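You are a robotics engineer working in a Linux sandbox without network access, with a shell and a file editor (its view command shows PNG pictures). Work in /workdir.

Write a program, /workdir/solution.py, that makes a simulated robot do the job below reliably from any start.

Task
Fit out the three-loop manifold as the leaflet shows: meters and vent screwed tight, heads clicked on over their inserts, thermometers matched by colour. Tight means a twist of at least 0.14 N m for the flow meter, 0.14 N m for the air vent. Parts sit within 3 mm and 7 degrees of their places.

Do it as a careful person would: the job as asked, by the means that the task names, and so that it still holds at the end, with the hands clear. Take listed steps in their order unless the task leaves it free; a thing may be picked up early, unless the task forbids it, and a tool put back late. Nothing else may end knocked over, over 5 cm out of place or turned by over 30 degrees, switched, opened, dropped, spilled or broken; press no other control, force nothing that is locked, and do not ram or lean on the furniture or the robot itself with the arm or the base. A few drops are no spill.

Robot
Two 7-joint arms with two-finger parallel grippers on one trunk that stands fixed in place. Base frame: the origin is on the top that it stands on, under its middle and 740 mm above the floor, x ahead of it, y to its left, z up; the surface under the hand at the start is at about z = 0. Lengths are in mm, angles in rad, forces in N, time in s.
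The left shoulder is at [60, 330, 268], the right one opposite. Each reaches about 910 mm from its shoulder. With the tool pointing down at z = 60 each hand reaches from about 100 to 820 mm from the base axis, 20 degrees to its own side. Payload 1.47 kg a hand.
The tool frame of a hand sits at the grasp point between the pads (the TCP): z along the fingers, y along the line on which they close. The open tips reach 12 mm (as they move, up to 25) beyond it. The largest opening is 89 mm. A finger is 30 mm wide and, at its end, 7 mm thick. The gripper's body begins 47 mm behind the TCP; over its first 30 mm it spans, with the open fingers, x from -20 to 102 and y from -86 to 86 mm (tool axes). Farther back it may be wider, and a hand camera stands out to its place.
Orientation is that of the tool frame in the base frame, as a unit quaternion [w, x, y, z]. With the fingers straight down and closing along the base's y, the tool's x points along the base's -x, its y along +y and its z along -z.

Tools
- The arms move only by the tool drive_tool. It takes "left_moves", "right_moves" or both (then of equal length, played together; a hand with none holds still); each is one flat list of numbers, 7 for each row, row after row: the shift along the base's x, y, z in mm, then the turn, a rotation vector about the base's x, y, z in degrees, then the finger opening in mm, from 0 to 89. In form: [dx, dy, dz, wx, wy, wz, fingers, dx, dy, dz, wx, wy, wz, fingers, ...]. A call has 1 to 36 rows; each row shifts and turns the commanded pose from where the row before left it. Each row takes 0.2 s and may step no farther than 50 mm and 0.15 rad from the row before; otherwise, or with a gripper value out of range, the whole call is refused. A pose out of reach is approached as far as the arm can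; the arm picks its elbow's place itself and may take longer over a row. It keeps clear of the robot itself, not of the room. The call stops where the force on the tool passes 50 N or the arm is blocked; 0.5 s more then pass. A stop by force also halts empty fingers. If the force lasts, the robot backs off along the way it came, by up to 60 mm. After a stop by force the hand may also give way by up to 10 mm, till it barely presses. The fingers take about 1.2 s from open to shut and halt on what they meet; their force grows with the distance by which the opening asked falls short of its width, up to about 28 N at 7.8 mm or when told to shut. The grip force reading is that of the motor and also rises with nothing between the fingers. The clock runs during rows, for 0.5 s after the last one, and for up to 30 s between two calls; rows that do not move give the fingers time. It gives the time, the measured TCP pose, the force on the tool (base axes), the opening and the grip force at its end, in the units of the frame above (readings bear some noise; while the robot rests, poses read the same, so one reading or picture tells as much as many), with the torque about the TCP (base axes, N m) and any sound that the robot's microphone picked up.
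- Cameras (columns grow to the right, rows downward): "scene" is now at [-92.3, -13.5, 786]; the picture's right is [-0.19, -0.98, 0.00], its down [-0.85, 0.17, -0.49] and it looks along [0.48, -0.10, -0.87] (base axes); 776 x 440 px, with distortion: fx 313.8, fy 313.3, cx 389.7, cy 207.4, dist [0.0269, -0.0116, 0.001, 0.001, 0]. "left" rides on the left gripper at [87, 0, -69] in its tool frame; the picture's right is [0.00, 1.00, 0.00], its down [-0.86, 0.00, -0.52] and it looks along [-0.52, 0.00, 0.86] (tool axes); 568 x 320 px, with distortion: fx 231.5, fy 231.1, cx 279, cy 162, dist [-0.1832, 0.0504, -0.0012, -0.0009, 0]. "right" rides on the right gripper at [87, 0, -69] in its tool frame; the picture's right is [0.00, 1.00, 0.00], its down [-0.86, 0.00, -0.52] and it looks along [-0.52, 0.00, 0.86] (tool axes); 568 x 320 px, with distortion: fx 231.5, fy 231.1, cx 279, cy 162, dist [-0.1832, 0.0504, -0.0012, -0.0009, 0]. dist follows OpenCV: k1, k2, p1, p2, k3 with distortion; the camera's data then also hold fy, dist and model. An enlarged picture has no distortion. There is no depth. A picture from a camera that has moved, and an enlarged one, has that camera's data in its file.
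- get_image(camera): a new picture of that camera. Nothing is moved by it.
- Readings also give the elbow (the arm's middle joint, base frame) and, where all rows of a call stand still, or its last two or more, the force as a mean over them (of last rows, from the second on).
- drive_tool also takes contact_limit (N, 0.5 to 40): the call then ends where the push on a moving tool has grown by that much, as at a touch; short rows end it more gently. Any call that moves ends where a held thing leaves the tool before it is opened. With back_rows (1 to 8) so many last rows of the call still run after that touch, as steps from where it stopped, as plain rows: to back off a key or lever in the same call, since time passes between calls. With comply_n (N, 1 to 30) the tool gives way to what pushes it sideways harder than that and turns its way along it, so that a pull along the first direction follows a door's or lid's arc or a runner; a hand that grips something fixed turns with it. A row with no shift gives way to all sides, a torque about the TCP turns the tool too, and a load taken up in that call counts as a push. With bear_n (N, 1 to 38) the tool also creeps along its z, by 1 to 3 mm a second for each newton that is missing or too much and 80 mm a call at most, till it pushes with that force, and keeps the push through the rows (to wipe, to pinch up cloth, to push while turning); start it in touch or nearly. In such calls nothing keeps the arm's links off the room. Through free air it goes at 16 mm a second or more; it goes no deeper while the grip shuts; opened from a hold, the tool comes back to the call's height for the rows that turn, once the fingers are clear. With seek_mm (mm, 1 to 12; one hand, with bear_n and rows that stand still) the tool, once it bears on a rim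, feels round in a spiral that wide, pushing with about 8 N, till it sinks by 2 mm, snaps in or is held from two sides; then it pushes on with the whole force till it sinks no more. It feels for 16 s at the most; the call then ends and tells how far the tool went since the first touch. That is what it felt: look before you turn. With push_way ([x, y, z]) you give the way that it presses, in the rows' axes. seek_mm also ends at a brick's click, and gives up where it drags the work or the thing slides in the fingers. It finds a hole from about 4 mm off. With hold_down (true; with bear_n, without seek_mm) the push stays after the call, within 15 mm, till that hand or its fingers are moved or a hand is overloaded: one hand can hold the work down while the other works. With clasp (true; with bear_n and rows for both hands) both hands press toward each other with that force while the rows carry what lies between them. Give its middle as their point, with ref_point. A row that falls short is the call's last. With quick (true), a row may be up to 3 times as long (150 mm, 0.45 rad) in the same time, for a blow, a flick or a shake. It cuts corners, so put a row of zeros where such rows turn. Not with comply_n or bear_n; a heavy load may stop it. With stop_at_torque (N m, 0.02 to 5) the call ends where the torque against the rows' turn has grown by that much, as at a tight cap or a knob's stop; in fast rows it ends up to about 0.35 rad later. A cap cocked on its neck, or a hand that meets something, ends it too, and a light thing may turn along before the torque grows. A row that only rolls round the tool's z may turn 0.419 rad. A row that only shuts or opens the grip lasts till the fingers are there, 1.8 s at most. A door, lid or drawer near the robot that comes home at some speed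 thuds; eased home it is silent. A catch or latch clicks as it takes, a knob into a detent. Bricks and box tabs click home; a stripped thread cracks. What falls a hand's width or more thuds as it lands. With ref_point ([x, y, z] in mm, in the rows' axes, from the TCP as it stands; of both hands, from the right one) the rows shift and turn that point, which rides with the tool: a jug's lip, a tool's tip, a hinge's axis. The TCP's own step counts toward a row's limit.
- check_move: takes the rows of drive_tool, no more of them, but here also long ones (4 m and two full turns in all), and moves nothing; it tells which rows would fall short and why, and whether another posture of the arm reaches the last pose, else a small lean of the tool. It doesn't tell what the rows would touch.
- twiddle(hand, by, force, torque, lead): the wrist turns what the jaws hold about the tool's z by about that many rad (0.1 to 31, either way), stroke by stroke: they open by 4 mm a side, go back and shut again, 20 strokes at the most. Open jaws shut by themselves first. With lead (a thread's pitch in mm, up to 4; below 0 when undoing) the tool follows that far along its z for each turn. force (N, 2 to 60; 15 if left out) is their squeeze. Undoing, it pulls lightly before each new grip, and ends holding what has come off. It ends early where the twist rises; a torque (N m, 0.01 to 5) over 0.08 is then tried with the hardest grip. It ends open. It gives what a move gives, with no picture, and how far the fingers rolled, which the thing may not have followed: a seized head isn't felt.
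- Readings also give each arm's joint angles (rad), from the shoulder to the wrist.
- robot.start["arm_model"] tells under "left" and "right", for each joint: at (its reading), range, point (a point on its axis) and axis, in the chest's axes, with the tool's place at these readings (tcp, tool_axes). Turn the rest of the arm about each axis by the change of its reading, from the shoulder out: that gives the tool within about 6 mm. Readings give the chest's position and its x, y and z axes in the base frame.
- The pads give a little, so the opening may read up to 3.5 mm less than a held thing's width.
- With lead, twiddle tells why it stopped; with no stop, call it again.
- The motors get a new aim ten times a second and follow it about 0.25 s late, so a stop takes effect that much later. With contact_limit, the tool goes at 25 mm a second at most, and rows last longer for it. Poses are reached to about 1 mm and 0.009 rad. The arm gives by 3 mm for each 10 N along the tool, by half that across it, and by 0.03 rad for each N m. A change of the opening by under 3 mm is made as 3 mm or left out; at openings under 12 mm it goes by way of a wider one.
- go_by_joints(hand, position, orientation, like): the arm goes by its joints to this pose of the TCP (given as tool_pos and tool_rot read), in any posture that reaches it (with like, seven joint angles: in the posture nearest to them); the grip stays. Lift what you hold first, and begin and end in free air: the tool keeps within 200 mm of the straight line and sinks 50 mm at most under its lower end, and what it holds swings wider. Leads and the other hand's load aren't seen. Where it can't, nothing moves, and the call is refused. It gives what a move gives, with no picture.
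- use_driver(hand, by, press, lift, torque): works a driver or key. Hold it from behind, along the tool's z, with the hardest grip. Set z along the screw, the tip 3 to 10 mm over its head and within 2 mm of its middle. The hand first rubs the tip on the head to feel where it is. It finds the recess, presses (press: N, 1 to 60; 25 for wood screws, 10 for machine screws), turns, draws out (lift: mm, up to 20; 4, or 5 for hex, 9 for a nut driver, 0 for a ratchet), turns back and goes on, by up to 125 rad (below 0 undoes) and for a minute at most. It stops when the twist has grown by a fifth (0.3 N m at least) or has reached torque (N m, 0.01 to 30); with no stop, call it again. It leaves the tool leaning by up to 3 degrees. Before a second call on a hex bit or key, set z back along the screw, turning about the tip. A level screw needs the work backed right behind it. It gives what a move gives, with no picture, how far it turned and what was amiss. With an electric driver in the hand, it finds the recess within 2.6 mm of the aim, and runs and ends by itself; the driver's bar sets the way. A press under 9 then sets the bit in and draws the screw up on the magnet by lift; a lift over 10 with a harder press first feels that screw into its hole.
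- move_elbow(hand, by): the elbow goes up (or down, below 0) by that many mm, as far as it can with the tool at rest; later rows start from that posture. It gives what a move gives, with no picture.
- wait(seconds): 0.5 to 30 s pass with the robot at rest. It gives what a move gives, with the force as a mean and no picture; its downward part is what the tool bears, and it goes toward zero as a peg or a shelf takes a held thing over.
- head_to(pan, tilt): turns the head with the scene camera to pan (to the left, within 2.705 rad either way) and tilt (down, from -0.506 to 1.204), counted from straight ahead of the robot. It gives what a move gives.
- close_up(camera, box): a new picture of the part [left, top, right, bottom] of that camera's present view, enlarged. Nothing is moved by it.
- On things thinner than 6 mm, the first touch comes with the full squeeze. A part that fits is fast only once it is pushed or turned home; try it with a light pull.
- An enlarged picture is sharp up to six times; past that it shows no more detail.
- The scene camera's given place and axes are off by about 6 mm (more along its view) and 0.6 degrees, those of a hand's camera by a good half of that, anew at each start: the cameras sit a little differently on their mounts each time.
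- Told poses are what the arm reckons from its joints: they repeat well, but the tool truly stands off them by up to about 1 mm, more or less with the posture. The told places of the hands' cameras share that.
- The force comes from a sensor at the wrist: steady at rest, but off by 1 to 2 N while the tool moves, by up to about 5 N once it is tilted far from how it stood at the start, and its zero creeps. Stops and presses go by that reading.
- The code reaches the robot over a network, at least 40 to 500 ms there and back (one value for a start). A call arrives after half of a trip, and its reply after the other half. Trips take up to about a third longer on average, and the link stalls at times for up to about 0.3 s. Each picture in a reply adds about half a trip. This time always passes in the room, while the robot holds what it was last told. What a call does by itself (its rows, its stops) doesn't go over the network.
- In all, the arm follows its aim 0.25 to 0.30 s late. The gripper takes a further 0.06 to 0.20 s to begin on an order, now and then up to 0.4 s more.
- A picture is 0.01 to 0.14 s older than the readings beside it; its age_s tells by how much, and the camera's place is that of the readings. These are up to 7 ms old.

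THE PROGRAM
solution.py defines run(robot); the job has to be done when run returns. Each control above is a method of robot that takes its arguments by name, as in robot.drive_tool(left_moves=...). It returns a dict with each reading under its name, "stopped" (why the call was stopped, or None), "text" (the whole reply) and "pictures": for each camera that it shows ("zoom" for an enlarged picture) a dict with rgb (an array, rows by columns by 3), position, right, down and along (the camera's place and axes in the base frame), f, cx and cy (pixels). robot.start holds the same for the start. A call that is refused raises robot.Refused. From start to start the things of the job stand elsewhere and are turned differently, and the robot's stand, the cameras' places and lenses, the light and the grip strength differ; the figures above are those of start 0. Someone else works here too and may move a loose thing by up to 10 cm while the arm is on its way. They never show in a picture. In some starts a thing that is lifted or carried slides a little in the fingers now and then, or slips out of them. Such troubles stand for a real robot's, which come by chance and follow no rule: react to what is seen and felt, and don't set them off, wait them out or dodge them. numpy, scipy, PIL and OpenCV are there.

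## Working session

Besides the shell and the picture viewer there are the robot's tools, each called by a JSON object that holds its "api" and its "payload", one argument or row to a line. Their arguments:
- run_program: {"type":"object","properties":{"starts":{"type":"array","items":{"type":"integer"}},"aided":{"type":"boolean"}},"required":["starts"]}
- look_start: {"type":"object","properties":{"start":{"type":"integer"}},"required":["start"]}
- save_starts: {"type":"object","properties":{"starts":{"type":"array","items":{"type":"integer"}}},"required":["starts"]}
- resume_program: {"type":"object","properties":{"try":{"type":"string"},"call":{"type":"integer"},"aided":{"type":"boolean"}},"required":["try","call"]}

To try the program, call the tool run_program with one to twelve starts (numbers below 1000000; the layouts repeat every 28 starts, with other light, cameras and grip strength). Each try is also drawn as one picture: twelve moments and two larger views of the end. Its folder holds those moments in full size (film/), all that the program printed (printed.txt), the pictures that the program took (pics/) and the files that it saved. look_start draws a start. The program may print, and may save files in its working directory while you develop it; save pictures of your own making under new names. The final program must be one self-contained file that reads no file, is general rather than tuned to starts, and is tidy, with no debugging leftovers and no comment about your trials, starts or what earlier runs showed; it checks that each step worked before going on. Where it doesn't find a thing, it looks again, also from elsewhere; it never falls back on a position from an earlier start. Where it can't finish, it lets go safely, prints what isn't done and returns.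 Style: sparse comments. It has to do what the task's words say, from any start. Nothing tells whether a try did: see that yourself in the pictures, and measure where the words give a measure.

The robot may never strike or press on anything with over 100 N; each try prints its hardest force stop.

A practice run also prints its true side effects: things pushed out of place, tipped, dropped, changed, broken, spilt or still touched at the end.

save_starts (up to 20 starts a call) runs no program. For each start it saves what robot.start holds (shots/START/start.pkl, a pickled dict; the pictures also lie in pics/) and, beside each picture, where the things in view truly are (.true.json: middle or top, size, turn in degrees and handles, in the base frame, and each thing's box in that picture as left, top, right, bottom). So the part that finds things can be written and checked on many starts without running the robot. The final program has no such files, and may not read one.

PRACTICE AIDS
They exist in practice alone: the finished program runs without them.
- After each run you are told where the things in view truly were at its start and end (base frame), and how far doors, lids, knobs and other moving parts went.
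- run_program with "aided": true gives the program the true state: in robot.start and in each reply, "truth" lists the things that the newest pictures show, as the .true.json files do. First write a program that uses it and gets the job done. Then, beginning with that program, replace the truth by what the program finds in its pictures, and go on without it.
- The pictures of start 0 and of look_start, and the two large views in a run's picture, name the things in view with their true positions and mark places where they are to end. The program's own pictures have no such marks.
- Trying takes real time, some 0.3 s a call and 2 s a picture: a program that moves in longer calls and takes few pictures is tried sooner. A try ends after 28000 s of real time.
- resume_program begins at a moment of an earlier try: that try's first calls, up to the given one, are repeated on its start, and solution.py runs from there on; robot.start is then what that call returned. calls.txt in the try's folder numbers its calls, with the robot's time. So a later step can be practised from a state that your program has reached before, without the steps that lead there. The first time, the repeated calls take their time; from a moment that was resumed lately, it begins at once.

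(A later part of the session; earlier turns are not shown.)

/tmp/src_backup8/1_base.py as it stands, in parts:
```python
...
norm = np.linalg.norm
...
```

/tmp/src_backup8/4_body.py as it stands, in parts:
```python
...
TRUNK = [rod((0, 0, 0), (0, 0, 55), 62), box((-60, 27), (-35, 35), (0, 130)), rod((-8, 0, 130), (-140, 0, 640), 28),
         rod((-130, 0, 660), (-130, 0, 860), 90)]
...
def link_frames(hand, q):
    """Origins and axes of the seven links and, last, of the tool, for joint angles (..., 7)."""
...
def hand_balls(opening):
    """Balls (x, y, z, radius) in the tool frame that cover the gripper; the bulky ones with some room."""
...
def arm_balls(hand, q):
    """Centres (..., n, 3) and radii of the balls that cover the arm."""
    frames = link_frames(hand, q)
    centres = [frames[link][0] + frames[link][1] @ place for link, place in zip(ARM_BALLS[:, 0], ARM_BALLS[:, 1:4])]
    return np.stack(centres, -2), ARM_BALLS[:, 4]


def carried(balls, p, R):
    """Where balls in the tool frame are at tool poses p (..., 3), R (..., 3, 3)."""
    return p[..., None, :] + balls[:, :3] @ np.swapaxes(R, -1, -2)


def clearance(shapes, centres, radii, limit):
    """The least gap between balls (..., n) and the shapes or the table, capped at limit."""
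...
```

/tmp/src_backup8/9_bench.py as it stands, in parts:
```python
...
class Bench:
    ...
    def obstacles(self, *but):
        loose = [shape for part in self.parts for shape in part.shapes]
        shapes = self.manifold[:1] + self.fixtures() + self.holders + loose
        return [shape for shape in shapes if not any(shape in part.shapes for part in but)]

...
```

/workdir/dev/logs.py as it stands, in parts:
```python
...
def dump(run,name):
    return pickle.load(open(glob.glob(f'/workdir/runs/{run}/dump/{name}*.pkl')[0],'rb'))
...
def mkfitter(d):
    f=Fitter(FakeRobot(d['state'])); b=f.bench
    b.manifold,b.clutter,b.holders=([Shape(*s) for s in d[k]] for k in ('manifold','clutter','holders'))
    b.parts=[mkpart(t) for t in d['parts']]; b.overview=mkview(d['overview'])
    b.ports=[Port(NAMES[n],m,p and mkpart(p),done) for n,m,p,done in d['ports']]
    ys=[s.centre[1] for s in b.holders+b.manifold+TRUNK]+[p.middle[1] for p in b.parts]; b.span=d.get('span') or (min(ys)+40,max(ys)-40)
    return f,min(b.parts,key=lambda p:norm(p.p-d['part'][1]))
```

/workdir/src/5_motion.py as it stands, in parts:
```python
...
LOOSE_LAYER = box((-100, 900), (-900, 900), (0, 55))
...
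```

```bash
cd /workdir && f=runs/037_start65/log.txt; n=$(grep -n "!! take the left" $f | head -1 | cut -d: -f1); sed -n "$((n-10)),$((n+3))p" $f | sed 's/err \[[^]]*\] //' | cut -c1-200 | grep -v "TRAVEL\|HOVER"; sed -n "$((n+3)),\$p" $f | grep "air vent" | head -8 | sed 's/err \[[^]]*\] //' | cut -c1-150
```

```text
 838.8 #282     drive l [0.0, 0.0, 0.0, 0.0, 0.0, 0.0]  -> [40.2, 730.4, 358.6] gap 60.9 F [-0.6, -0.2, 0.4] 
 866.0 #295 LAST air vent [283.0, -273.0, 28.0] tilt 89 sc 0.36 n0 rest1 Ttilt 84 shift [-2.4, -0.7, 0.0] last_295_21
 868.4 #296     drive l [-0.2, -0.1, 0.7, -0.1, -0.2, -0.1]  -> [290.2, -270.1, 108.5] gap 60.9 F [-0.8, 0.0, 0.4] 
 873.3 #297     drive l [-0.1, -1.1, -58.3, 0.0, 0.0, 0.0] {'contact_limit': 4} -> [290.6, -272.4, 50.4] gap 60.9 F [-0.6, -0.1, 0.5] 
 875.6 #298     drive l [0.0, 0.0, 0.0, 0.0, 0.0, 0.0]  -> [290.6, -272.3, 50.8] gap 50.7 F [-0.6, -0.2, 0.7] 
 878.2 #300     drive l [-0.2, -26.8, 3.0, 0.0, 0.0, 15.0] {'contact_limit': 8} -> [290.1, -278.5, 51.5] gap 50.7 F [-1.1, 1.5, 0.7] ['stopped in row 5 (left hand): the force on the tool changed by as
 880.1 #301     drive l [-0.2, 0.8, 55.8, 0.0, 0.0, 0.0] {'contact_limit': 15} -> [290.1, -277.7, 60.6] gap 50.7 F [-0.9, 0.2, -0.8] ['stopped in row 3 (left hand): the force on the tool changed by as
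 880.1 #301 !! take the left hand did not get up: stopped in row 3 (left hand): the force on the tool changed by as much as was asked
 880.1 #301 !! fetch the left hand did not get up: stopped in row 3 (left hand): the force on the tool changed by as much as was asked
 880.1 #301 RECOVER 
 880.1 #301 PUT_DOWN 
 895.4 #309 FETCH air vent 1
 921.6 #321 SEARCH air vent
 926.5 #325        air vent [281.0, -265.0, 28.0] tilt 49 sc 0.32 n1 rest0 Ttilt 42
 931.9 #329        air vent [284.0, -262.0, 30.0] tilt 0 sc 0.38 n1 rest1 Ttilt 42
 935.5 #332        air vent [284.0, -264.0, 16.0] tilt 90 sc 0.41 n1 rest1 Ttilt 42
 942.3 #338 SEARCH air vent
 945.2 #341        air vent [285.0, -273.0, 27.0] tilt 95 sc 0.47 n1 rest0 Ttilt 42
 952.3 #347 SEARCH air vent
```

```bash
cd /workdir && f=runs/037_start65/log.txt; awk '$1>=880.1 && $1<=896' $f | grep "drive\|LET_GO\|!!\|TRAVEL" | cut -c1-170 | tail -8; awk '$1>=952 && $1<=1500' $f | grep "TAKE air\|SLIDE\|!! fetch\|SEARCH\|air vent .*Ttilt" | sed 's/err \[[^]]*\] //; s/ set .*//' | cut -c1-150 | tail -14; python3 - <<'E'
exec(open('dev/logs.py').read())
np.set_printoptions(precision=1,suppress=True,linewidth=200)
d=dump('037_start92','plan_227'); f,part=mkfitter(d); b=f.bench; arm=b.arms[1]
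q=np.array([[-1.271,-0.867,0.141,3.065,0.529,1.37,0.293],[-1.941,-1.151,0.814,3.0,0.893,1.788,-0.128]])
balls=hand_balls(71); centres,radii=arm_balls('right',q); hand=carried(balls,*link_frames('right',q)[7])
print('upper',(norm(hand[:, :, None] - centres[:, None, :3], axis=-1) - balls[:, 3:] - radii[:3]).min((1,2)))
for n,sh in (('obst',b.obstacles()+[LOOSE_LAYER]),('trunk',TRUNK)): print(n,clearance(sh,hand,balls[:,3],30),clearance(sh,centres[:,3:],radii[3:],30),clearance(sh[:4] if n=='trunk' else sh,centres[:,:3],radii[:3],30))
E
```

```text
 883.8 #303     drive l [-0.1, 0.7, 44.8, 0.0, 0.0, 0.0] {'contact_limit': 15} -> [289.3, -275.1, 73.9] gap 44.1 F [-5.3, 14.8, 5.4] ['stopped in row 4 (left hand): the f
 883.8 #303 !! put_down the left hand did not get up: stopped in row 4 (left hand): the force on the tool changed by as much as was asked
 887.6 #305     drive l [0.1, -0.4, 32.4, 0.0, 0.0, 0.0] {'contact_limit': 15} -> [288.7, -266.2, 80.0] gap 26.1 F [-3.8, 9.1, 7.3] ['stopped in row 3 (left hand): the fo
 887.6 #305 !! put_down the left hand did not get up: stopped in row 3 (left hand): the force on the tool changed by as much as was asked
 889.0 #306     drive l [0.0, 0.0, -80.0, 0.0, 0.0, 0.0] {'contact_limit': 3} -> [288.5, -266.1, 82.0] gap 24.9 F [-3.0, 7.1, 3.7] ['stopped in row 2 (left hand): the for
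 890.9 #307 LET_GO foot [297.5, -240.3, 59.3]
 893.6 #308     drive l [0.0, 0.0, 0.0, 0.0, 0.0, 0.0]  -> [289.2, -265.6, 84.2] gap 33.6 F [1.0, -0.8, 0.9] 
 895.4 #309     drive l [0.1, -0.5, 23.1, 0.0, 0.0, 0.0] {'contact_limit': 15} -> [288.7, -268.8, 103.3] gap 33.3 F [-0.4, -0.1, 0.3] 
1061.4 #452        air vent [285.0, -269.0, 22.0] tilt 119 sc 0.38 n1 rest0 Ttilt 42
1063.8 #455        air vent [283.0, -269.0, 23.0] tilt 59 sc 0.43 n1 rest0 Ttilt 42
1070.1 #461        air vent [284.0, -269.0, 35.0] tilt 131 sc 0.35 n2 rest0 Ttilt 42
1070.1 #461 SEARCH air vent
1073.9 #464        air vent [284.0, -269.0, 27.0] tilt 63 sc 0.43 n1 rest0 Ttilt 42
1081.7 #471        air vent [284.0, -269.0, 34.0] tilt 129 sc 0.36 n2 rest0 Ttilt 42
1081.7 #471 SEARCH air vent
1085.6 #474        air vent [284.0, -269.0, 26.0] tilt 114 sc 0.37 n1 rest0 Ttilt 42
1091.5 #480        air vent [283.0, -278.0, 16.0] tilt 90 sc 0.48 n1 rest1 Ttilt 42
1099.2 #486        air vent [284.0, -269.0, 36.0] tilt 43 sc 0.61 n2 rest0 Ttilt 42
1099.2 #486 TAKE air vent [284.0, -269.0, 36.0] tilt 43 sc 0.61 n2 rest0 Ttilt 42 arm right cost 6.1 w 32 firm True open 37.0 at [281.6, -283.4, 59.1]
1119.7 #495 LAST air vent [284.0, -268.0, 37.0] tilt 44 sc 0.58 n0 rest0 Ttilt 42 shift [-0.2, 1.1, 1.3] last_495_68
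1137.0 #506 HOLD air vent sup [0.55, 0.6, 0.6, 0.27, 0.6, 0.33, 0.1] dfoot [-3.1, -0.8, -1.3] dang 3.5 before Ttilt 36 after err [0.4, 0.2, -0.1] Ttil
1146.2 #512 HOLD air vent sup [0.6, 0.61, 0.61, 0.61, 0.54, 0.34, 0.16] dfoot [0.0, 0.0, 0.0] dang 0.0 before Ttilt 5 after err [-0.7, 0.1, -0.5] Ttil
upper [134.7 105.5]
obst [30. 30.] [30. 30.] [30. 30.]
trunk [8.8 9.3] [-4.3 14.7] [30. 30.]
```

```bash
cd /workdir && ls && ls src && wc -l src/* && cat dev/build.py
```

```text
dev
mont.py
pics
runs
shots
solution.py
src
start0
tab.py
1_base.py
2_kit.py
3_view.py
4_body.py
5_motion.py
6_scene.py
7_find.py
8_plan.py
9_bench.py
9_job.py
   262 src/1_base.py
    75 src/2_kit.py
   198 src/3_view.py
   130 src/4_body.py
   374 src/5_motion.py
   109 src/6_scene.py
   212 src/7_find.py
   303 src/8_plan.py
   244 src/9_bench.py
   376 src/9_job.py
  2283 total
import sys; sys.path.insert(0,'/workdir/dev')
from util import load_src
upto=sys.argv[1] if len(sys.argv)>1 else '9'
open('/workdir/solution.py','w').write(load_src(upto)+''.join('\n\n'+open(f).read() for f in sys.argv[2:]))
```

```bash
cd /workdir && cat src/5_motion.py
```

```text
# ---------------------------------------------------------------- moving

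LOOSE_LAYER = box((-100, 900), (-900, 900), (0, 55))
BERTH = 22


def subdivided(route, step):
    """The postures of a route, with more between them so that no joint changes by more than the step."""
    return route[:1] + [q for a, b in zip(route, route[1:])
                        for q in np.linspace(a, b, int((np.abs(b - a) / step).max()) + 2)[1:]]


class Arm:
    """One arm with its gripper and camera; obstacles() tells what it has to keep clear of."""

    def __init__(self, link, hand, obstacles):
        self.link, self.hand, self.obstacles = link, hand, obstacles
        self.side = 1 if hand == "left" else -1
        self.shoulder = SHOULDERS[hand]
        self.other = None
        self.opening = self.gap
        self.hold, self.above, self.lean = None, None, np.zeros(3)
        self.missed, self.trail = [], []
        self.mount, self.gain = np.zeros(6), np.ones(3)
        aside = postures(hand, self.shoulder + vec(-20, self.side * 400, 90), spin(2, -self.side * np.pi / 2) @ DOWN)
        self.rest = aside[strain(aside).argmin()]

    @property
    def pose(self):
        w, x, y, z = self.link.state[self.hand + "_tool_rot"]
        return np.array(self.link.state[self.hand + "_tool_pos"], float), Rotation.from_quat([x, y, z, w]).as_matrix()

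    @property
    def joints(self):
        return np.array(self.link.state[self.hand + "_joint angles"], float)

    @property
    def gap(self):
        return min(self.link.state[self.hand + "_finger_gap"], WIDEST)

    @property
    def force(self):
        return np.array(self.link.state[self.hand + "_ft_force"], float)

    @property
    def is_parked(self):
        return norm(self.pose[0] - link_frames(self.hand, self.rest)[7][0]) < 10

    def shapes(self, q):
        """The arm and its gripper in this posture, with the berth that the other arm gives them."""
        frames = link_frames(self.hand, q)
        centres, _ = arm_balls(self.hand, q)
        p, R = frames[7]
        return [rod(self.shoulder - 110 * Z, self.shoulder + 110 * Z, 140), rod(self.shoulder, centres[2], 135),
                rod(centres[2] - 90 * Z, centres[2] + 100 * Z, 135), rod(centres[3], frames[5][0], 100),
                rod(frames[5][0], centres[8], 85), rod(p - R[:, 2] * 300, p - R[:, 2] * 50, 80),
                box((-50, 122), (-96, 96), (-110, 35)).moved(p, R)]

    def room(self, q, balls, shapes):
        """The clearance of postures (n, 7), with the hand covered by these balls."""
        centres, radii = arm_balls(self.hand, q)
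        hand = carried(balls, *link_frames(self.hand, q)[7])
        upper = norm(hand[:, :, None] - centres[:, None, :3], axis=-1) - balls[:, 3:] - radii[:3]
        return np.min([clearance(shapes + TRUNK, hand, balls[:, 3], 30), upper.min((1, 2)),
                       clearance(shapes + TRUNK, centres[:, 3:], radii[3:], 30),
                       clearance(shapes + TRUNK[:4], centres[:, :3], radii[:3], 30)], 0)

    def posture(self, p, R, near=None, pull=0.05):
        """The best free posture for a tool pose while the other arm is parked, with its cost; or None and infinity."""
        q = postures(self.hand, p, R)
        cost = strain(q) + pull * ((q - (self.joints if near is None else near)) ** 2).sum(1)
        order = np.argsort(cost)[:48:2]
        if len(order):
            room = self.room(q[order], hand_balls(60)[-24:], self.obstacles() + self.other.shapes(self.other.rest))
            cost = np.where(room > 0, cost[order] + 0.02 * np.maximum(12 - room, 0), np.inf)
            if np.isfinite(cost.min()):
                return q[order[cost.argmin()]], cost.min()
        return None, np.inf

    def travel_room(self, q):
        balls = hand_balls(self.gap)
        balls = np.vstack([balls[::2], balls[-24:]] + ([self.hold.balls] if self.hold else []))
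        return self.room(q, balls, self.obstacles() + self.other.shapes(self.other.joints) + [LOOSE_LAYER])

    def is_roomy(self, q):
        return self.travel_room(q[None])[0] > BERTH / 2

    def is_free(self, a, b):
        """Whether the way between two postures is roomy; near its ends it may be as tight as they are."""
        q = np.linspace(a, b, int(np.abs(b - a).max() / 0.04) + 3)
        room, tool = self.travel_room(q), link_frames(self.hand, q)[7][0]
        needed = np.min([room[end] - 3 + 0.15 * norm(tool - tool[end], axis=1) for end in (0, -1)], 0)
        return (room >= np.minimum(needed, BERTH)).all()

    def stops_near(self, q):
        """Roomy postures above and round this one, through which the arm may come or go."""
        p, R = link_frames(self.hand, q)[7]
        middle = self.shoulder + 330 * unit((p - self.shoulder) * (1, 1, 0)) + 110 * Z
        upright = between(R[:, 2], -Z) @ R
        poses = [(p + 70 * Z, R), (p + 160 * Z, R), (p + 130 * Z, upright), (middle, upright), (middle, R)]
        poses += [(p + 150 * heading(azimuth, 0.8), R) for azimuth in rad(np.arange(0, 360, 60))]
        found = [self.posture(*pose, near=q, pull=1.0)[0] for pose in poses]
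        return [q for q in found if q is not None and self.is_roomy(q)]

    def stops_between(self, a, b):
        """Roomy postures along and beside the way between two others, each as low as it can be."""
        found = []
        start, end = link_frames(self.hand, [a, b])[7][0]
        for q, (x, y, _) in zip(np.linspace(a, b, 6), np.linspace(start, end, 6)):
            R = link_frames(self.hand, q)[7][1]
            for aside in (-150, -105, -65, 0, 65, 105, 150):
                column = (self.posture(vec(x + aside, y, z), R, near=q, pull=1.0)[0] for z in (115, 145, 180, 220))
                found += islice((stop for stop in column if stop is not None and self.is_roomy(stop)), 1)
        return found

    def hazards(self, stops):
        """For the ways between all pairs of postures: how far a held part goes on them high up or over things."""
        p, _ = link_frames(self.hand, np.linspace(stops[:, None], stops[None], 12))[7]
        middles, steps = (p[1:] + p[:-1]) / 2, norm(np.diff(p, axis=0), axis=-1)
        bare = distance(self.obstacles() + TRUNK, middles * (1, 1, 0) + 50 * Z, 50).clip(0) / 50
        return (steps * (1.15 - bare) * middles[..., 2]).sum(0) / 2500

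    def routes(self, goal):
        """Gives free ways to a posture, the best first, as the postures to pass through.

        A part is carried low and over the bare table where that can be done.
        """
        if not self.hold and self.is_free(self.joints, goal):
            yield [self.joints, goal]
        stops = [self.joints, goal] + self.stops_near(self.joints) + self.stops_near(goal)
        stops += self.stops_between(self.joints, goal) if self.hold else []
        stops = np.array(stops + [q for q in self.trail[-6:] + [self.rest] if self.is_roomy(q)])
        lengths = np.abs(stops[:, None] - stops).max(2) + 0.7
        if self.hold:
            lengths += self.hazards(stops)
        else:
            lengths[0, 1] = 0
        is_open = cache(lambda a, b: self.is_free(stops[a], stops[b]))
        while True:
            before, path = dijkstra(lengths, indices=0, return_predecessors=True)[1], [1]
            if before[1] < 0:
                return
            while path[0]:
                path.insert(0, before[path[0]])
            legs = list(zip(path, path[1:]))
            blocked = [leg for leg in legs if not is_open(*leg)]
            if not blocked:
                yield list(stops[path])
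            for leg in blocked or [max(legs, key=lambda leg: lengths[leg])]:
                lengths[leg] = 0

    def rows_along(self, q, most=999):
        """Rows that lead the tool the way it takes through these close-set postures; slower with a part."""
        p, R = link_frames(self.hand, q)[7]
        turns = Rotation.from_matrix(R)
        steps = np.maximum(norm(np.diff(p, axis=0), axis=1) / 42, (turns[1:] * turns[:-1].inv()).magnitude() / 0.125)
        way = np.concatenate([[0], np.cumsum(steps + 1e-9)]) * (1.8 if self.hold else 1)
        count = min(int(way[-1]) + 1, most)
        marks = np.interp(np.linspace(0, way[-1], count + 1), way, np.arange(len(way))).round().astype(int)
        twists = (turns[marks[1:]] * turns[marks[:-1]].inv()).as_rotvec(degrees=True)
        return np.hstack([np.diff(p[marks], axis=0), twists, np.full((count, 1), self.opening)]).ravel().tolist()

    def can_follow(self, route):
        legs = zip(route, route[1:])
        return self.can_drive([value for leg in legs
                               for value in self.rows_along(np.linspace(*leg, 400), 36 // (len(route) - 1))])

    def has_tool_at(self, q):
        p, R = link_frames(self.hand, q)[7]
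        return norm(self.pose[0] - p) < 8 and norm(rotvec(self.pose[1] @ R.T)) < 0.04

    def is_in(self, q, play=60):
        """Whether the tool and all links are about where this posture has them."""
        here, there = arm_balls(self.hand, [self.joints, q])[0]
        return self.has_tool_at(q) and norm(here - there, axis=1).max() < play

    def will_do(self, q, play):
        """Whether the arm is in this posture, or else in a like one with enough room."""
        room, planned = self.travel_room(np.array([self.joints, q]))
        return self.is_in(q) or (self.is_in(q, play) and room > min(planned - 3, BERTH / 2))

    def swing(self, q):
        """Goes to a posture close by, by the joints."""
        p, R = link_frames(self.hand, q)[7]
        x, y, z, w = Rotation.from_matrix(R).as_quat().tolist()
        with suppress(Trouble):
            self.link.call("go_by_joints", hand=self.hand, position=p.tolist(), orientation=[w, x, y, z],
                           like=q.tolist())
        return self.is_in(q)

    def follow(self, a, b):
        """Leads the tool from where one posture has it to the next; tells whether the arm is in that posture."""
        rows = self.rows_along(np.vstack([self.joints, np.linspace(a, b, 400)]))
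        for k in range(0, len(rows), 36 * 7):
            stopped = self.drive(rows[k:k + 36 * 7])["stopped"]
            if stopped:
                raise Trouble(f"the {self.hand} arm did not get there: {stopped}")
        if self.has_tool_at(b) and np.abs(self.joints - b).max() > 0.2 and self.is_free(self.joints, b):
            self.swing(b)
        return self.will_do(b, 130)

    def lead_along(self, routes):
        """Leads the tool along the first route that it can follow; tells whether the arm kept to it."""
        for route in filter(self.can_follow, routes):
            self.trail += route[:-1]
            marks = subdivided(route, vec(1.4, *[np.inf] * 6))
            return all(map(self.follow, marks, marks[1:]))
        return False

    def step_along(self, routes):
        """Takes the first route by the joints, in short steps; tells whether the arm kept to it."""
        return any(all(map(self.swing, subdivided(route, 0.4)[1:])) for route in islice(routes, 1))

    def travel(self, goal):
        """Goes to a posture by a route that is free and that the arm can follow."""
        self.withdraw()
        for attempt in range(2):
            if self.lead_along(islice(self.routes(goal), 3)):
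                return
            if strain(goal) > 2 or self.step_along(self.routes(goal)) or self.will_do(goal, np.inf):
                break
            with suppress(Trouble):
                self.link.call("move_elbow", hand=self.hand, by=300)
        if not self.will_do(goal, np.inf):
            raise Trouble(f"the {self.hand} arm has no free way")

    def park(self):
        if not self.is_parked:
            self.travel(self.rest)

    def go(self, q):
        self.other.park()
        self.travel(q)

    def hover(self, stand):
        """Goes to the place from which the hand comes straight down to a stand, leaning from its base if need be."""
        self.missed.append(stand)
        level = unit(np.cross(stand.R[:, 1], Z))
        outward = level * np.sign(level @ (stand.p - self.shoulder))
        for lean in (0 * outward, 0.2 * outward, 0.4 * outward):
            q, _ = self.posture(stand.p + stand.rise * (way_up(stand.R) + lean), stand.R, near=stand.q, pull=2.0)
            if q is None:
                break
            self.go(q)
            if self.can_drive(self.rows_to(stand.p, stand.R)):
                self.missed.pop()
                self.above, self.lean = self.pose[0][2], lean
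                return
        raise Trouble(f"the {self.hand} arm cannot come down at {stand.p.round()}")

    def doubt(self, p, R):
        """The cost of a tool pose for being like those that the arm has failed to get to."""
        return 2 * sum(norm(stand.p - p) < 40 and norm(rotvec(stand.R @ R.T)) < 0.45 for stand in self.missed) ** 2

    def withdraw(self):
        """Rises to the height at which the hand last hovered."""
        if self.above is not None:
            p, R = self.pose
            if p[2] < self.above - 3:
                way = way_up(R) + self.lean
                stopped = self.glide(p + way * (self.above - p[2]) / way[2], step=10, contact_limit=15)
                if stopped:
                    raise Trouble(f"the {self.hand} hand did not get up: {stopped.split(';')[0]}")
            self.above, self.lean = None, np.zeros(3)

    def rows_to(self, p, R=None, step=30.0):
        here, now = self.pose
        twist = np.zeros(3) if R is None else rotvec(R @ now.T)
        count = int(np.ceil(np.clip(max(norm(p - here) / step, norm(twist) / 0.12), 1, 36)))
        return [*((p - here) / count).tolist(), *np.degrees(twist / count).tolist(), float(self.opening)] * count

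    def drive(self, rows, **options):
        return self.link.call("drive_tool", **{self.hand + "_moves": rows}, **options)

    def can_drive(self, rows):
        with suppress(Trouble):
            return "every row is in reach" in self.link.call("check_move", **{self.hand + "_moves": rows})["text"]
        return False

    def glide(self, p, R=None, step=30.0, **options):
        """Moves the tool straight; tells why it was stopped, if it was."""
        return self.drive(self.rows_to(p, R, step), **options)["stopped"]

    def push(self, depth, force):
        """Pushes straight down, giving way sideways, until it bears with that force."""
        return self.drive(self.rows_to(self.pose[0] - depth * Z, step=1.5), contact_limit=force, comply_n=1.5)

    def press(self, force, depth):
        """Presses down step by step, easing sideways, until it bears with the force or has sunk so deep.

        It lets up again, and tells whether something snapped in.
        """
        start, idle, shift, snapped = self.pose[0], self.force, np.zeros(3), False
        while shift[2] > -50 and start[2] - self.pose[0][2] < depth:
            load = self.force - idle
            if load[2] > (0.6 * force if snapped else force):
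                break
            step = vec(*np.clip(0.27 * load + 0.6 * (start - self.pose[0]), -1.8, 1.8)[:2], -2)
            reply = self.drive(self.rows_to(self.pose[0] + step))
            shift += step
            snapped |= "snap" in reply["text"]
            if reply["stopped"]:
                return snapped
        self.glide(2 * self.pose[0] - start - shift, step=8)
        return snapped

    def grip(self, opening):
        if abs(opening - self.opening) > 1:
            self.opening = opening
            self.drive([0.0] * 6 + [float(opening)])
        return self.gap

    def view(self, point, half_height):
        """An enlarged picture round a point, so many mm up and down from it."""
        p, R = self.pose
        seen = (point - p) @ R - LENS
        depth = max(seen @ GAZE, 30)
        frame = self.link.robot.start["pictures"][self.hand]
        size = vec(*frame["rgb"].shape[1::-1])
        slope = vec(seen[1], seen @ np.cross(GAZE, Y)) / depth
        middle = vec(frame["cx"], frame["cy"]) + frame["f"] * slope * (1 - 0.17 * min(slope @ slope, 1))
        half = size * min(frame["f"] * half_height / depth / size[1], 0.5)
        middle = np.clip(middle, half, size - half)
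        reply = self.link.call("close_up", camera=self.hand, box=[*(middle - half).tolist(), *(middle + half).tolist()])
        fingers = [shape.moved(p, R) for shape in finger_shapes(self.gap)]
        return View(next(iter(reply["pictures"].values())), self.hand, self.gain, self.mount, fingers)

    def aim(self, point, reach, slants, bearings=range(-135, 181, 45), away=()):
        """Puts the camera so far from a point, looking at it with one of the slants from the vertical.

        bearings are the choices for the side that the camera's top faces, from the outward direction;
        both are in degrees. The place keeps apart from the eyes given as away.
        """
        outward = np.arctan2(*(point - self.shoulder)[1::-1])
        marks = point + grid((-14, 0, 14), (-14, 0, 14), [6])
        walls = [shape for shape in self.obstacles() + TRUNK if shape.distance(point[None])[0] > 3]
        balls = hand_balls(WIDEST)
        choices = []
        for rank, slant in enumerate(rad(slants)):
            for bearing in rad(bearings):
                R = spin(2, outward + bearing + np.pi) @ DOWN @ spin(1, np.arctan2(-GAZE[0], GAZE[2]) - slant)
                eye = point - R @ GAZE * reach
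                p = eye - R @ LENS
                is_clear = clearance(walls, carried(balls, p, R), balls[:, 3], BERTH) == BERTH
                if is_clear and all(norm(eye - other) > 0.33 * reach for other in away):
                    q, cost = self.posture(p, R, pull=0.15)
                    if q is not None:
                        choices.append((cost + 0.8 * rank + 5 * hidden(walls, marks, eye, 0, 8, reach).mean(), q))
            if choices and min(cost for cost, _ in choices) < 2.0 + 0.8 * rank:
                break
        for _, q in sorted(choices, key=lambda choice: choice[0])[:3]:
            try:
                return self.go(q)
            except Trouble:
                continue
        raise Trouble(f"the {self.hand} camera cannot be aimed at {point.round()}")


class Link:
    """The line to the robot; keeps the latest readings."""

    def __init__(self, robot):
        self.robot, self.state = robot, robot.start

    def call(self, name, **arguments):
        try:
            reply = getattr(self.robot, name)(**arguments)
        except self.robot.Refused as refusal:
            raise Trouble(f"{name} was refused: {refusal}") from None
        if "left_tool_pos" in reply:
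            self.state = reply
        return reply
```

```bash
cd /workdir && cat src/9_bench.py
```

```text
# ---------------------------------------------------------------- keeping track of the table

UNSEEN = [box((120, 800), (-800, 800), (0, 150)), box((430, 800), (-520, 520), (0, 265))]
TABLE_CELLS = grid(np.arange(0, 561, 35), np.arange(-770, 771, 35), [15])
CREDIBLE = 0.45


@dataclass(eq=False)
class Port:
    """A place on the manifold, with the part that stands in it."""
    kind: Kind
    mouth: np.ndarray
    part: Part = None
    is_done: bool = False

    def foot(self, depth):
        return self.mouth - depth * Z

    def fill(self, depth):
        self.part = Part(self.kind, self.foot(depth), Z)


class Bench:
    """What is known of the things on the table, and the ways to look for them."""

    def __init__(self, robot):
        self.link = Link(robot)
        self.manifold, self.clutter = [], UNSEEN
        self.holders, self.parts, self.ports = [], [], []
        self.overview, self.span, self.last_seen = None, None, {}
        self.arms = [Arm(self.link, hand, self.obstacles) for hand in HANDS]
        self.arms[0].other, self.arms[1].other = self.arms[::-1]

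    def fixtures(self):
        """All that is known to be neither wood nor a loose part."""
        fitted = [shape for port in self.ports if port.part for shape in port.part.shapes]
        return self.manifold[1:] + self.clutter + fitted

    def obstacles(self, *but):
        loose = [shape for part in self.parts for shape in part.shapes]
        shapes = self.manifold[:1] + self.fixtures() + self.holders + loose
        return [shape for shape in shapes if not any(shape in part.shapes for part in but)]

    def cores(self, but):
        """The obstacles without the berth that is given to those that yield to a touch."""
        gives = {shape: 4 for part in self.parts for shape in part.shapes}
        gives |= dict.fromkeys(self.holders, 1.5) | dict.fromkeys(self.clutter, 11)
        return [shape.shrunk(gives.get(shape, 0)) for shape in self.obstacles(but)]

    def is_wanted(self, kind):
        return any(port.kind is kind and not port.is_done for port in self.ports)

    def arms_for(self, point):
        """The arms that may reach a point, the nearer one first."""
        arms = sorted(self.arms, key=lambda arm: norm(arm.shoulder - point))
        return [arm for arm in arms if norm(arm.shoulder - point) < 820]

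    def look(self, arm, point, reach, half_height, slants, bearings=None, away=()):
        if bearings is None:
            bearings = np.arange(-180, 180, 45) + DICE.uniform(0, 45)
        arm.aim(point, reach, slants, bearings, away)
        arm.grip(WIDEST)
        view = arm.view(point, half_height)
        view.blinds.append(rod(arm.shoulder, link_frames(arm.hand, arm.joints)[3][0], 70))
        return view

    def scan(self, arm, cells, first, slants):
        """Gives views that together show these cells of the table, beginning near a point."""
        while len(cells) > 1:
            seed = cells[norm(cells - first, axis=1).argmin()]
            point = cells[norm(cells - seed, axis=1) < 190].mean(0)
            try:
                view = self.look(arm, point, 400, 135, slants)
            except Trouble:
                cells = cells[(norm(cells - point, axis=1) > 60) & (norm(cells - seed, axis=1) > 40)]
                continue
            tried = norm(cells - point, axis=1) < max(50, norm(cells - point, axis=1).min() + 1)
            cells = cells[~tried & ~self.in_sight(view, cells)]
            yield view

    def in_sight(self, view, points):
        blinds = view.blinds + self.fixtures() + TRUNK
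        return view.shows(view.project(points), 22) & ~hidden(blinds, points, view.eye, 0, 8, view.eye[2], 60)

    def cells(self):
        """The cells of the table on which a part may lie."""
        return TABLE_CELLS[distance(self.clutter + TRUNK, TABLE_CELLS, 10) > 5]

    def find_manifold(self):
        """A first place for the manifold from the head's camera; notes what stands round it."""
        height, width = self.link.robot.start["pictures"]["scene"]["rgb"].shape[:2]
        for pan, tilt in ((0.0, 0.98), (0.35, 1.1), (-0.35, 1.1)):
            self.link.call("head_to", pan=pan, tilt=tilt)
            reply = self.link.call("close_up", camera="scene", box=[0, 0, width, height])
            view = View(next(iter(reply["pictures"].values())), "scene", np.ones(3), np.zeros(6))
            view.balance(table_gain(view, grid(np.arange(60, 450, 15), np.arange(-450, 450, 15), [0])))
            p, R, score = spot_manifold(view)
            if score > 3:
                self.overview, self.clutter = view, spot_leaflet(view) + spot_clutter(view)
                self.manifold = [shape.moved(p, R) for shape in manifold_shapes()]
                return p, R
        raise Trouble("the manifold is not to be seen")

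    def view_ports(self, arm, middle):
        """Views of the empty manifold from all round, which also show how the camera sits on the hand."""
        views = []
        for bearing, reach, slants in ((-125, 290, (0, 22)), (-45, 220, (22, 35)), (45, 220, (0, 22)),
                                       (125, 290, (22, 35))):
            for spread in (0, 25, 50):
                with suppress(Trouble):
                    views.append(self.look(arm, middle, reach, 100, slants, (bearing - spread, bearing + spread)))
                    break
        return views

    def take_stock(self):
        """Finds the manifold, the holders and the parts."""
        for arm in self.arms * 2:
            with suppress(Trouble):
                arm.park()
        p, R = self.find_manifold()
        cells = self.cells()
        cells = cells[(np.abs(cells[:, 1] - p[1]) < 620) & (distance(self.manifold[:1], cells, 10) > 3.1)]
        close, wide = [], {}
        for arm in self.arms:
            close += self.view_ports(arm, p + R @ vec(0, 10, 85))
            own = cells[((cells[:, 1] - p[1]) * arm.side > 150) & (cells[:, 0] > 20) & (cells[:, 0] < 500)]
            wide[arm] = list(self.scan(arm, own, p, (0, 20, 35)))
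            arm.gain = np.median([table_gain(view, own * (1, 1, 0)) for view in wide[arm]], 0)
        spotted = p
        p, R, mounts = fit_manifold(close, p, R)
        self.manifold = [shape.moved(p, R) for shape in manifold_shapes()]
        self.clutter = [shape.moved(p - spotted, np.eye(3)) for shape in self.clutter]
        self.ports = [Port(kind, p + R @ mouth) for kind, mouth in PORTS]
        for arm, views in wide.items():
            arm.mount = mounts[arm.hand]
            for view in views:
                view.remount(arm.mount)
                view.balance(arm.gain)
        for half in HOLDERS:
            known = self.obstacles() + TRUNK
            found = [find_holder(half, views, known) for views in wide.values()]
            score, holder = max(found, key=lambda choice: choice[0])
            if score > 0.3:
                self.holders.append(holder)
        for views in wide.values():
            self.note(views)
        ys = [shape.centre[1] for shape in self.holders + self.manifold + TRUNK]
        ys += [part.middle[1] for part in self.parts if part.score > CREDIBLE]
        self.span = min(ys) + 40, max(ys) - 40

    def note(self, views, near=None):
        """Takes in the parts that these views show; gives them."""
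        found = find_parts(views, self.fixtures() + TRUNK, self.holders + self.manifold[:1], near)
        found = [part for part in found if distance(self.clutter + TRUNK, part.middle, 10) > 0]
        for old in list(self.parts):
            same = [new for new in found if norm(new.middle - old.middle) < (28 if new.kind is old.kind else 14)]
            for new in same:
                new.failures = old.failures
            if same and same[0].sightings < 2 and same[0].score < min(0.5, old.score):
                found.remove(same[0])
            elif same or (near and norm((old.middle - near[0])[:2]) < 70
                          and all(self.in_sight(view, old.middle[None])[0] for view in views)):
                self.parts.remove(old)
        self.parts += found
        return found

    def inspect(self, point):
        """Takes a close look at a place from two sides; gives the parts that are there."""
        for arm in self.arms_for(point):
            with suppress(Trouble):
                views = [self.look(arm, point, 300, 85, (0, 20, 35))]
                views.append(self.look(arm, point, 290, 85, (22, 35, 0, 48), away=[views[0].eye]))
                break
        else:
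            raise Trouble(f"no camera can be aimed at {point.round()}")
        for k, holder in enumerate(self.holders):
            if holder.distance(point[None])[0] < 70:
                known = [shape for shape in self.obstacles() + TRUNK if shape is not holder]
                score, found = find_holder(holder.half, views, known, holder)
                if score > 0.4:
                    self.holders[k] = found
        return self.note(views, (point, 110))

    def search(self, kind):
        """Looks over the table until a part of this kind turns up, first where one was last seen."""
        first = self.last_seen.get(kind, self.manifold[0].centre)
        cells = self.cells()
        slants = (0, 20, 35) if DICE.random() < 0.5 else (20, 35, 0)
        for radius in (140, 330, 2000):
            inside = norm((cells - first)[:, :2], axis=1) < radius
            ring, cells = cells[inside], cells[~inside]
            for arm in self.arms_for(first * (1, 1, 0)) if radius < 2000 else self.arms:
                own = ring[ring[:, 1] * arm.side >= 0] if radius > 140 else ring
                for view in self.scan(arm, own, first, slants):
                    if any(part.kind is kind and part.score > 0.4 for part in self.note([view])):
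                        return

    def promise(self, part):
        """How good a choice a part is to be taken next."""
        room = distance(self.obstacles(part) + TRUNK, part.middle, 60)
        return room + 300 * min(part.score, 0.55) - 40 * part.failures

    def check(self, guess, least=CREDIBLE):
        """The part at a guess, freshly measured, or None."""
        found = []
        with suppress(Trouble):
            found = self.inspect(np.minimum(guess.middle, (np.inf, np.inf, 45)))
        found = [part for part in found if part.kind is guess.kind and part.score > least
                 and part.sightings and norm((part.middle - guess.middle)[:2]) < 45]
        if guess in self.parts:
            self.parts.remove(guess)
        if guess.score > CREDIBLE:
            self.last_seen[guess.kind] = guess.middle
        return min(found, key=lambda part: norm(part.middle - guess.middle), default=None)

    def locate(self, kind):
        """A loose part of this kind, freshly measured."""
        for attempt in range(6):
            guesses = [part for part in self.parts if part.kind is kind]
            if not any(guess.score > 0.4 for guess in guesses) and (attempt or not guesses):
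                self.search(kind)
                guesses = [part for part in self.parts if part.kind is kind]
            if not guesses:
                break
            part = self.check(max(guesses, key=self.promise), CREDIBLE - 0.02 * attempt)
            if part:
                return part
        raise Impasse(f"no {kind.name} is to be found")

    def free_spots(self, arm, part):
        """Places on the bare table, near a part and handy for this arm, at which it can be put down."""
        spots = grid(np.arange(100, 430, 25), np.arange(*self.span, 25), [20])
        room = distance(self.obstacles(part) + TRUNK, spots, 110)
        bare = self.overview.share(TABLE, spots[:, None] + grid((-45, 0, 45), (-45, 0, 45), [-20])).mean(1)
        stretch = np.maximum(np.abs(norm((spots - arm.shoulder)[:, :2], axis=1) - 380) - 70, 0)
        cost = 0.002 * norm(spots - part.middle, axis=1) - 0.02 * room + 5 * (room < 60) + 0.008 * stretch - bare
        cost += 0.3 * DICE.random(len(spots)) - 0.006 * distance(self.clutter, spots, 170)
        chosen = []
        for k in np.argsort(cost):
            if len(chosen) < (6 if room[k] > 60 else 2) and all(norm(spots[k] - other) > 90 for other in chosen):
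                chosen.append(spots[k])
        return np.array(chosen)
```

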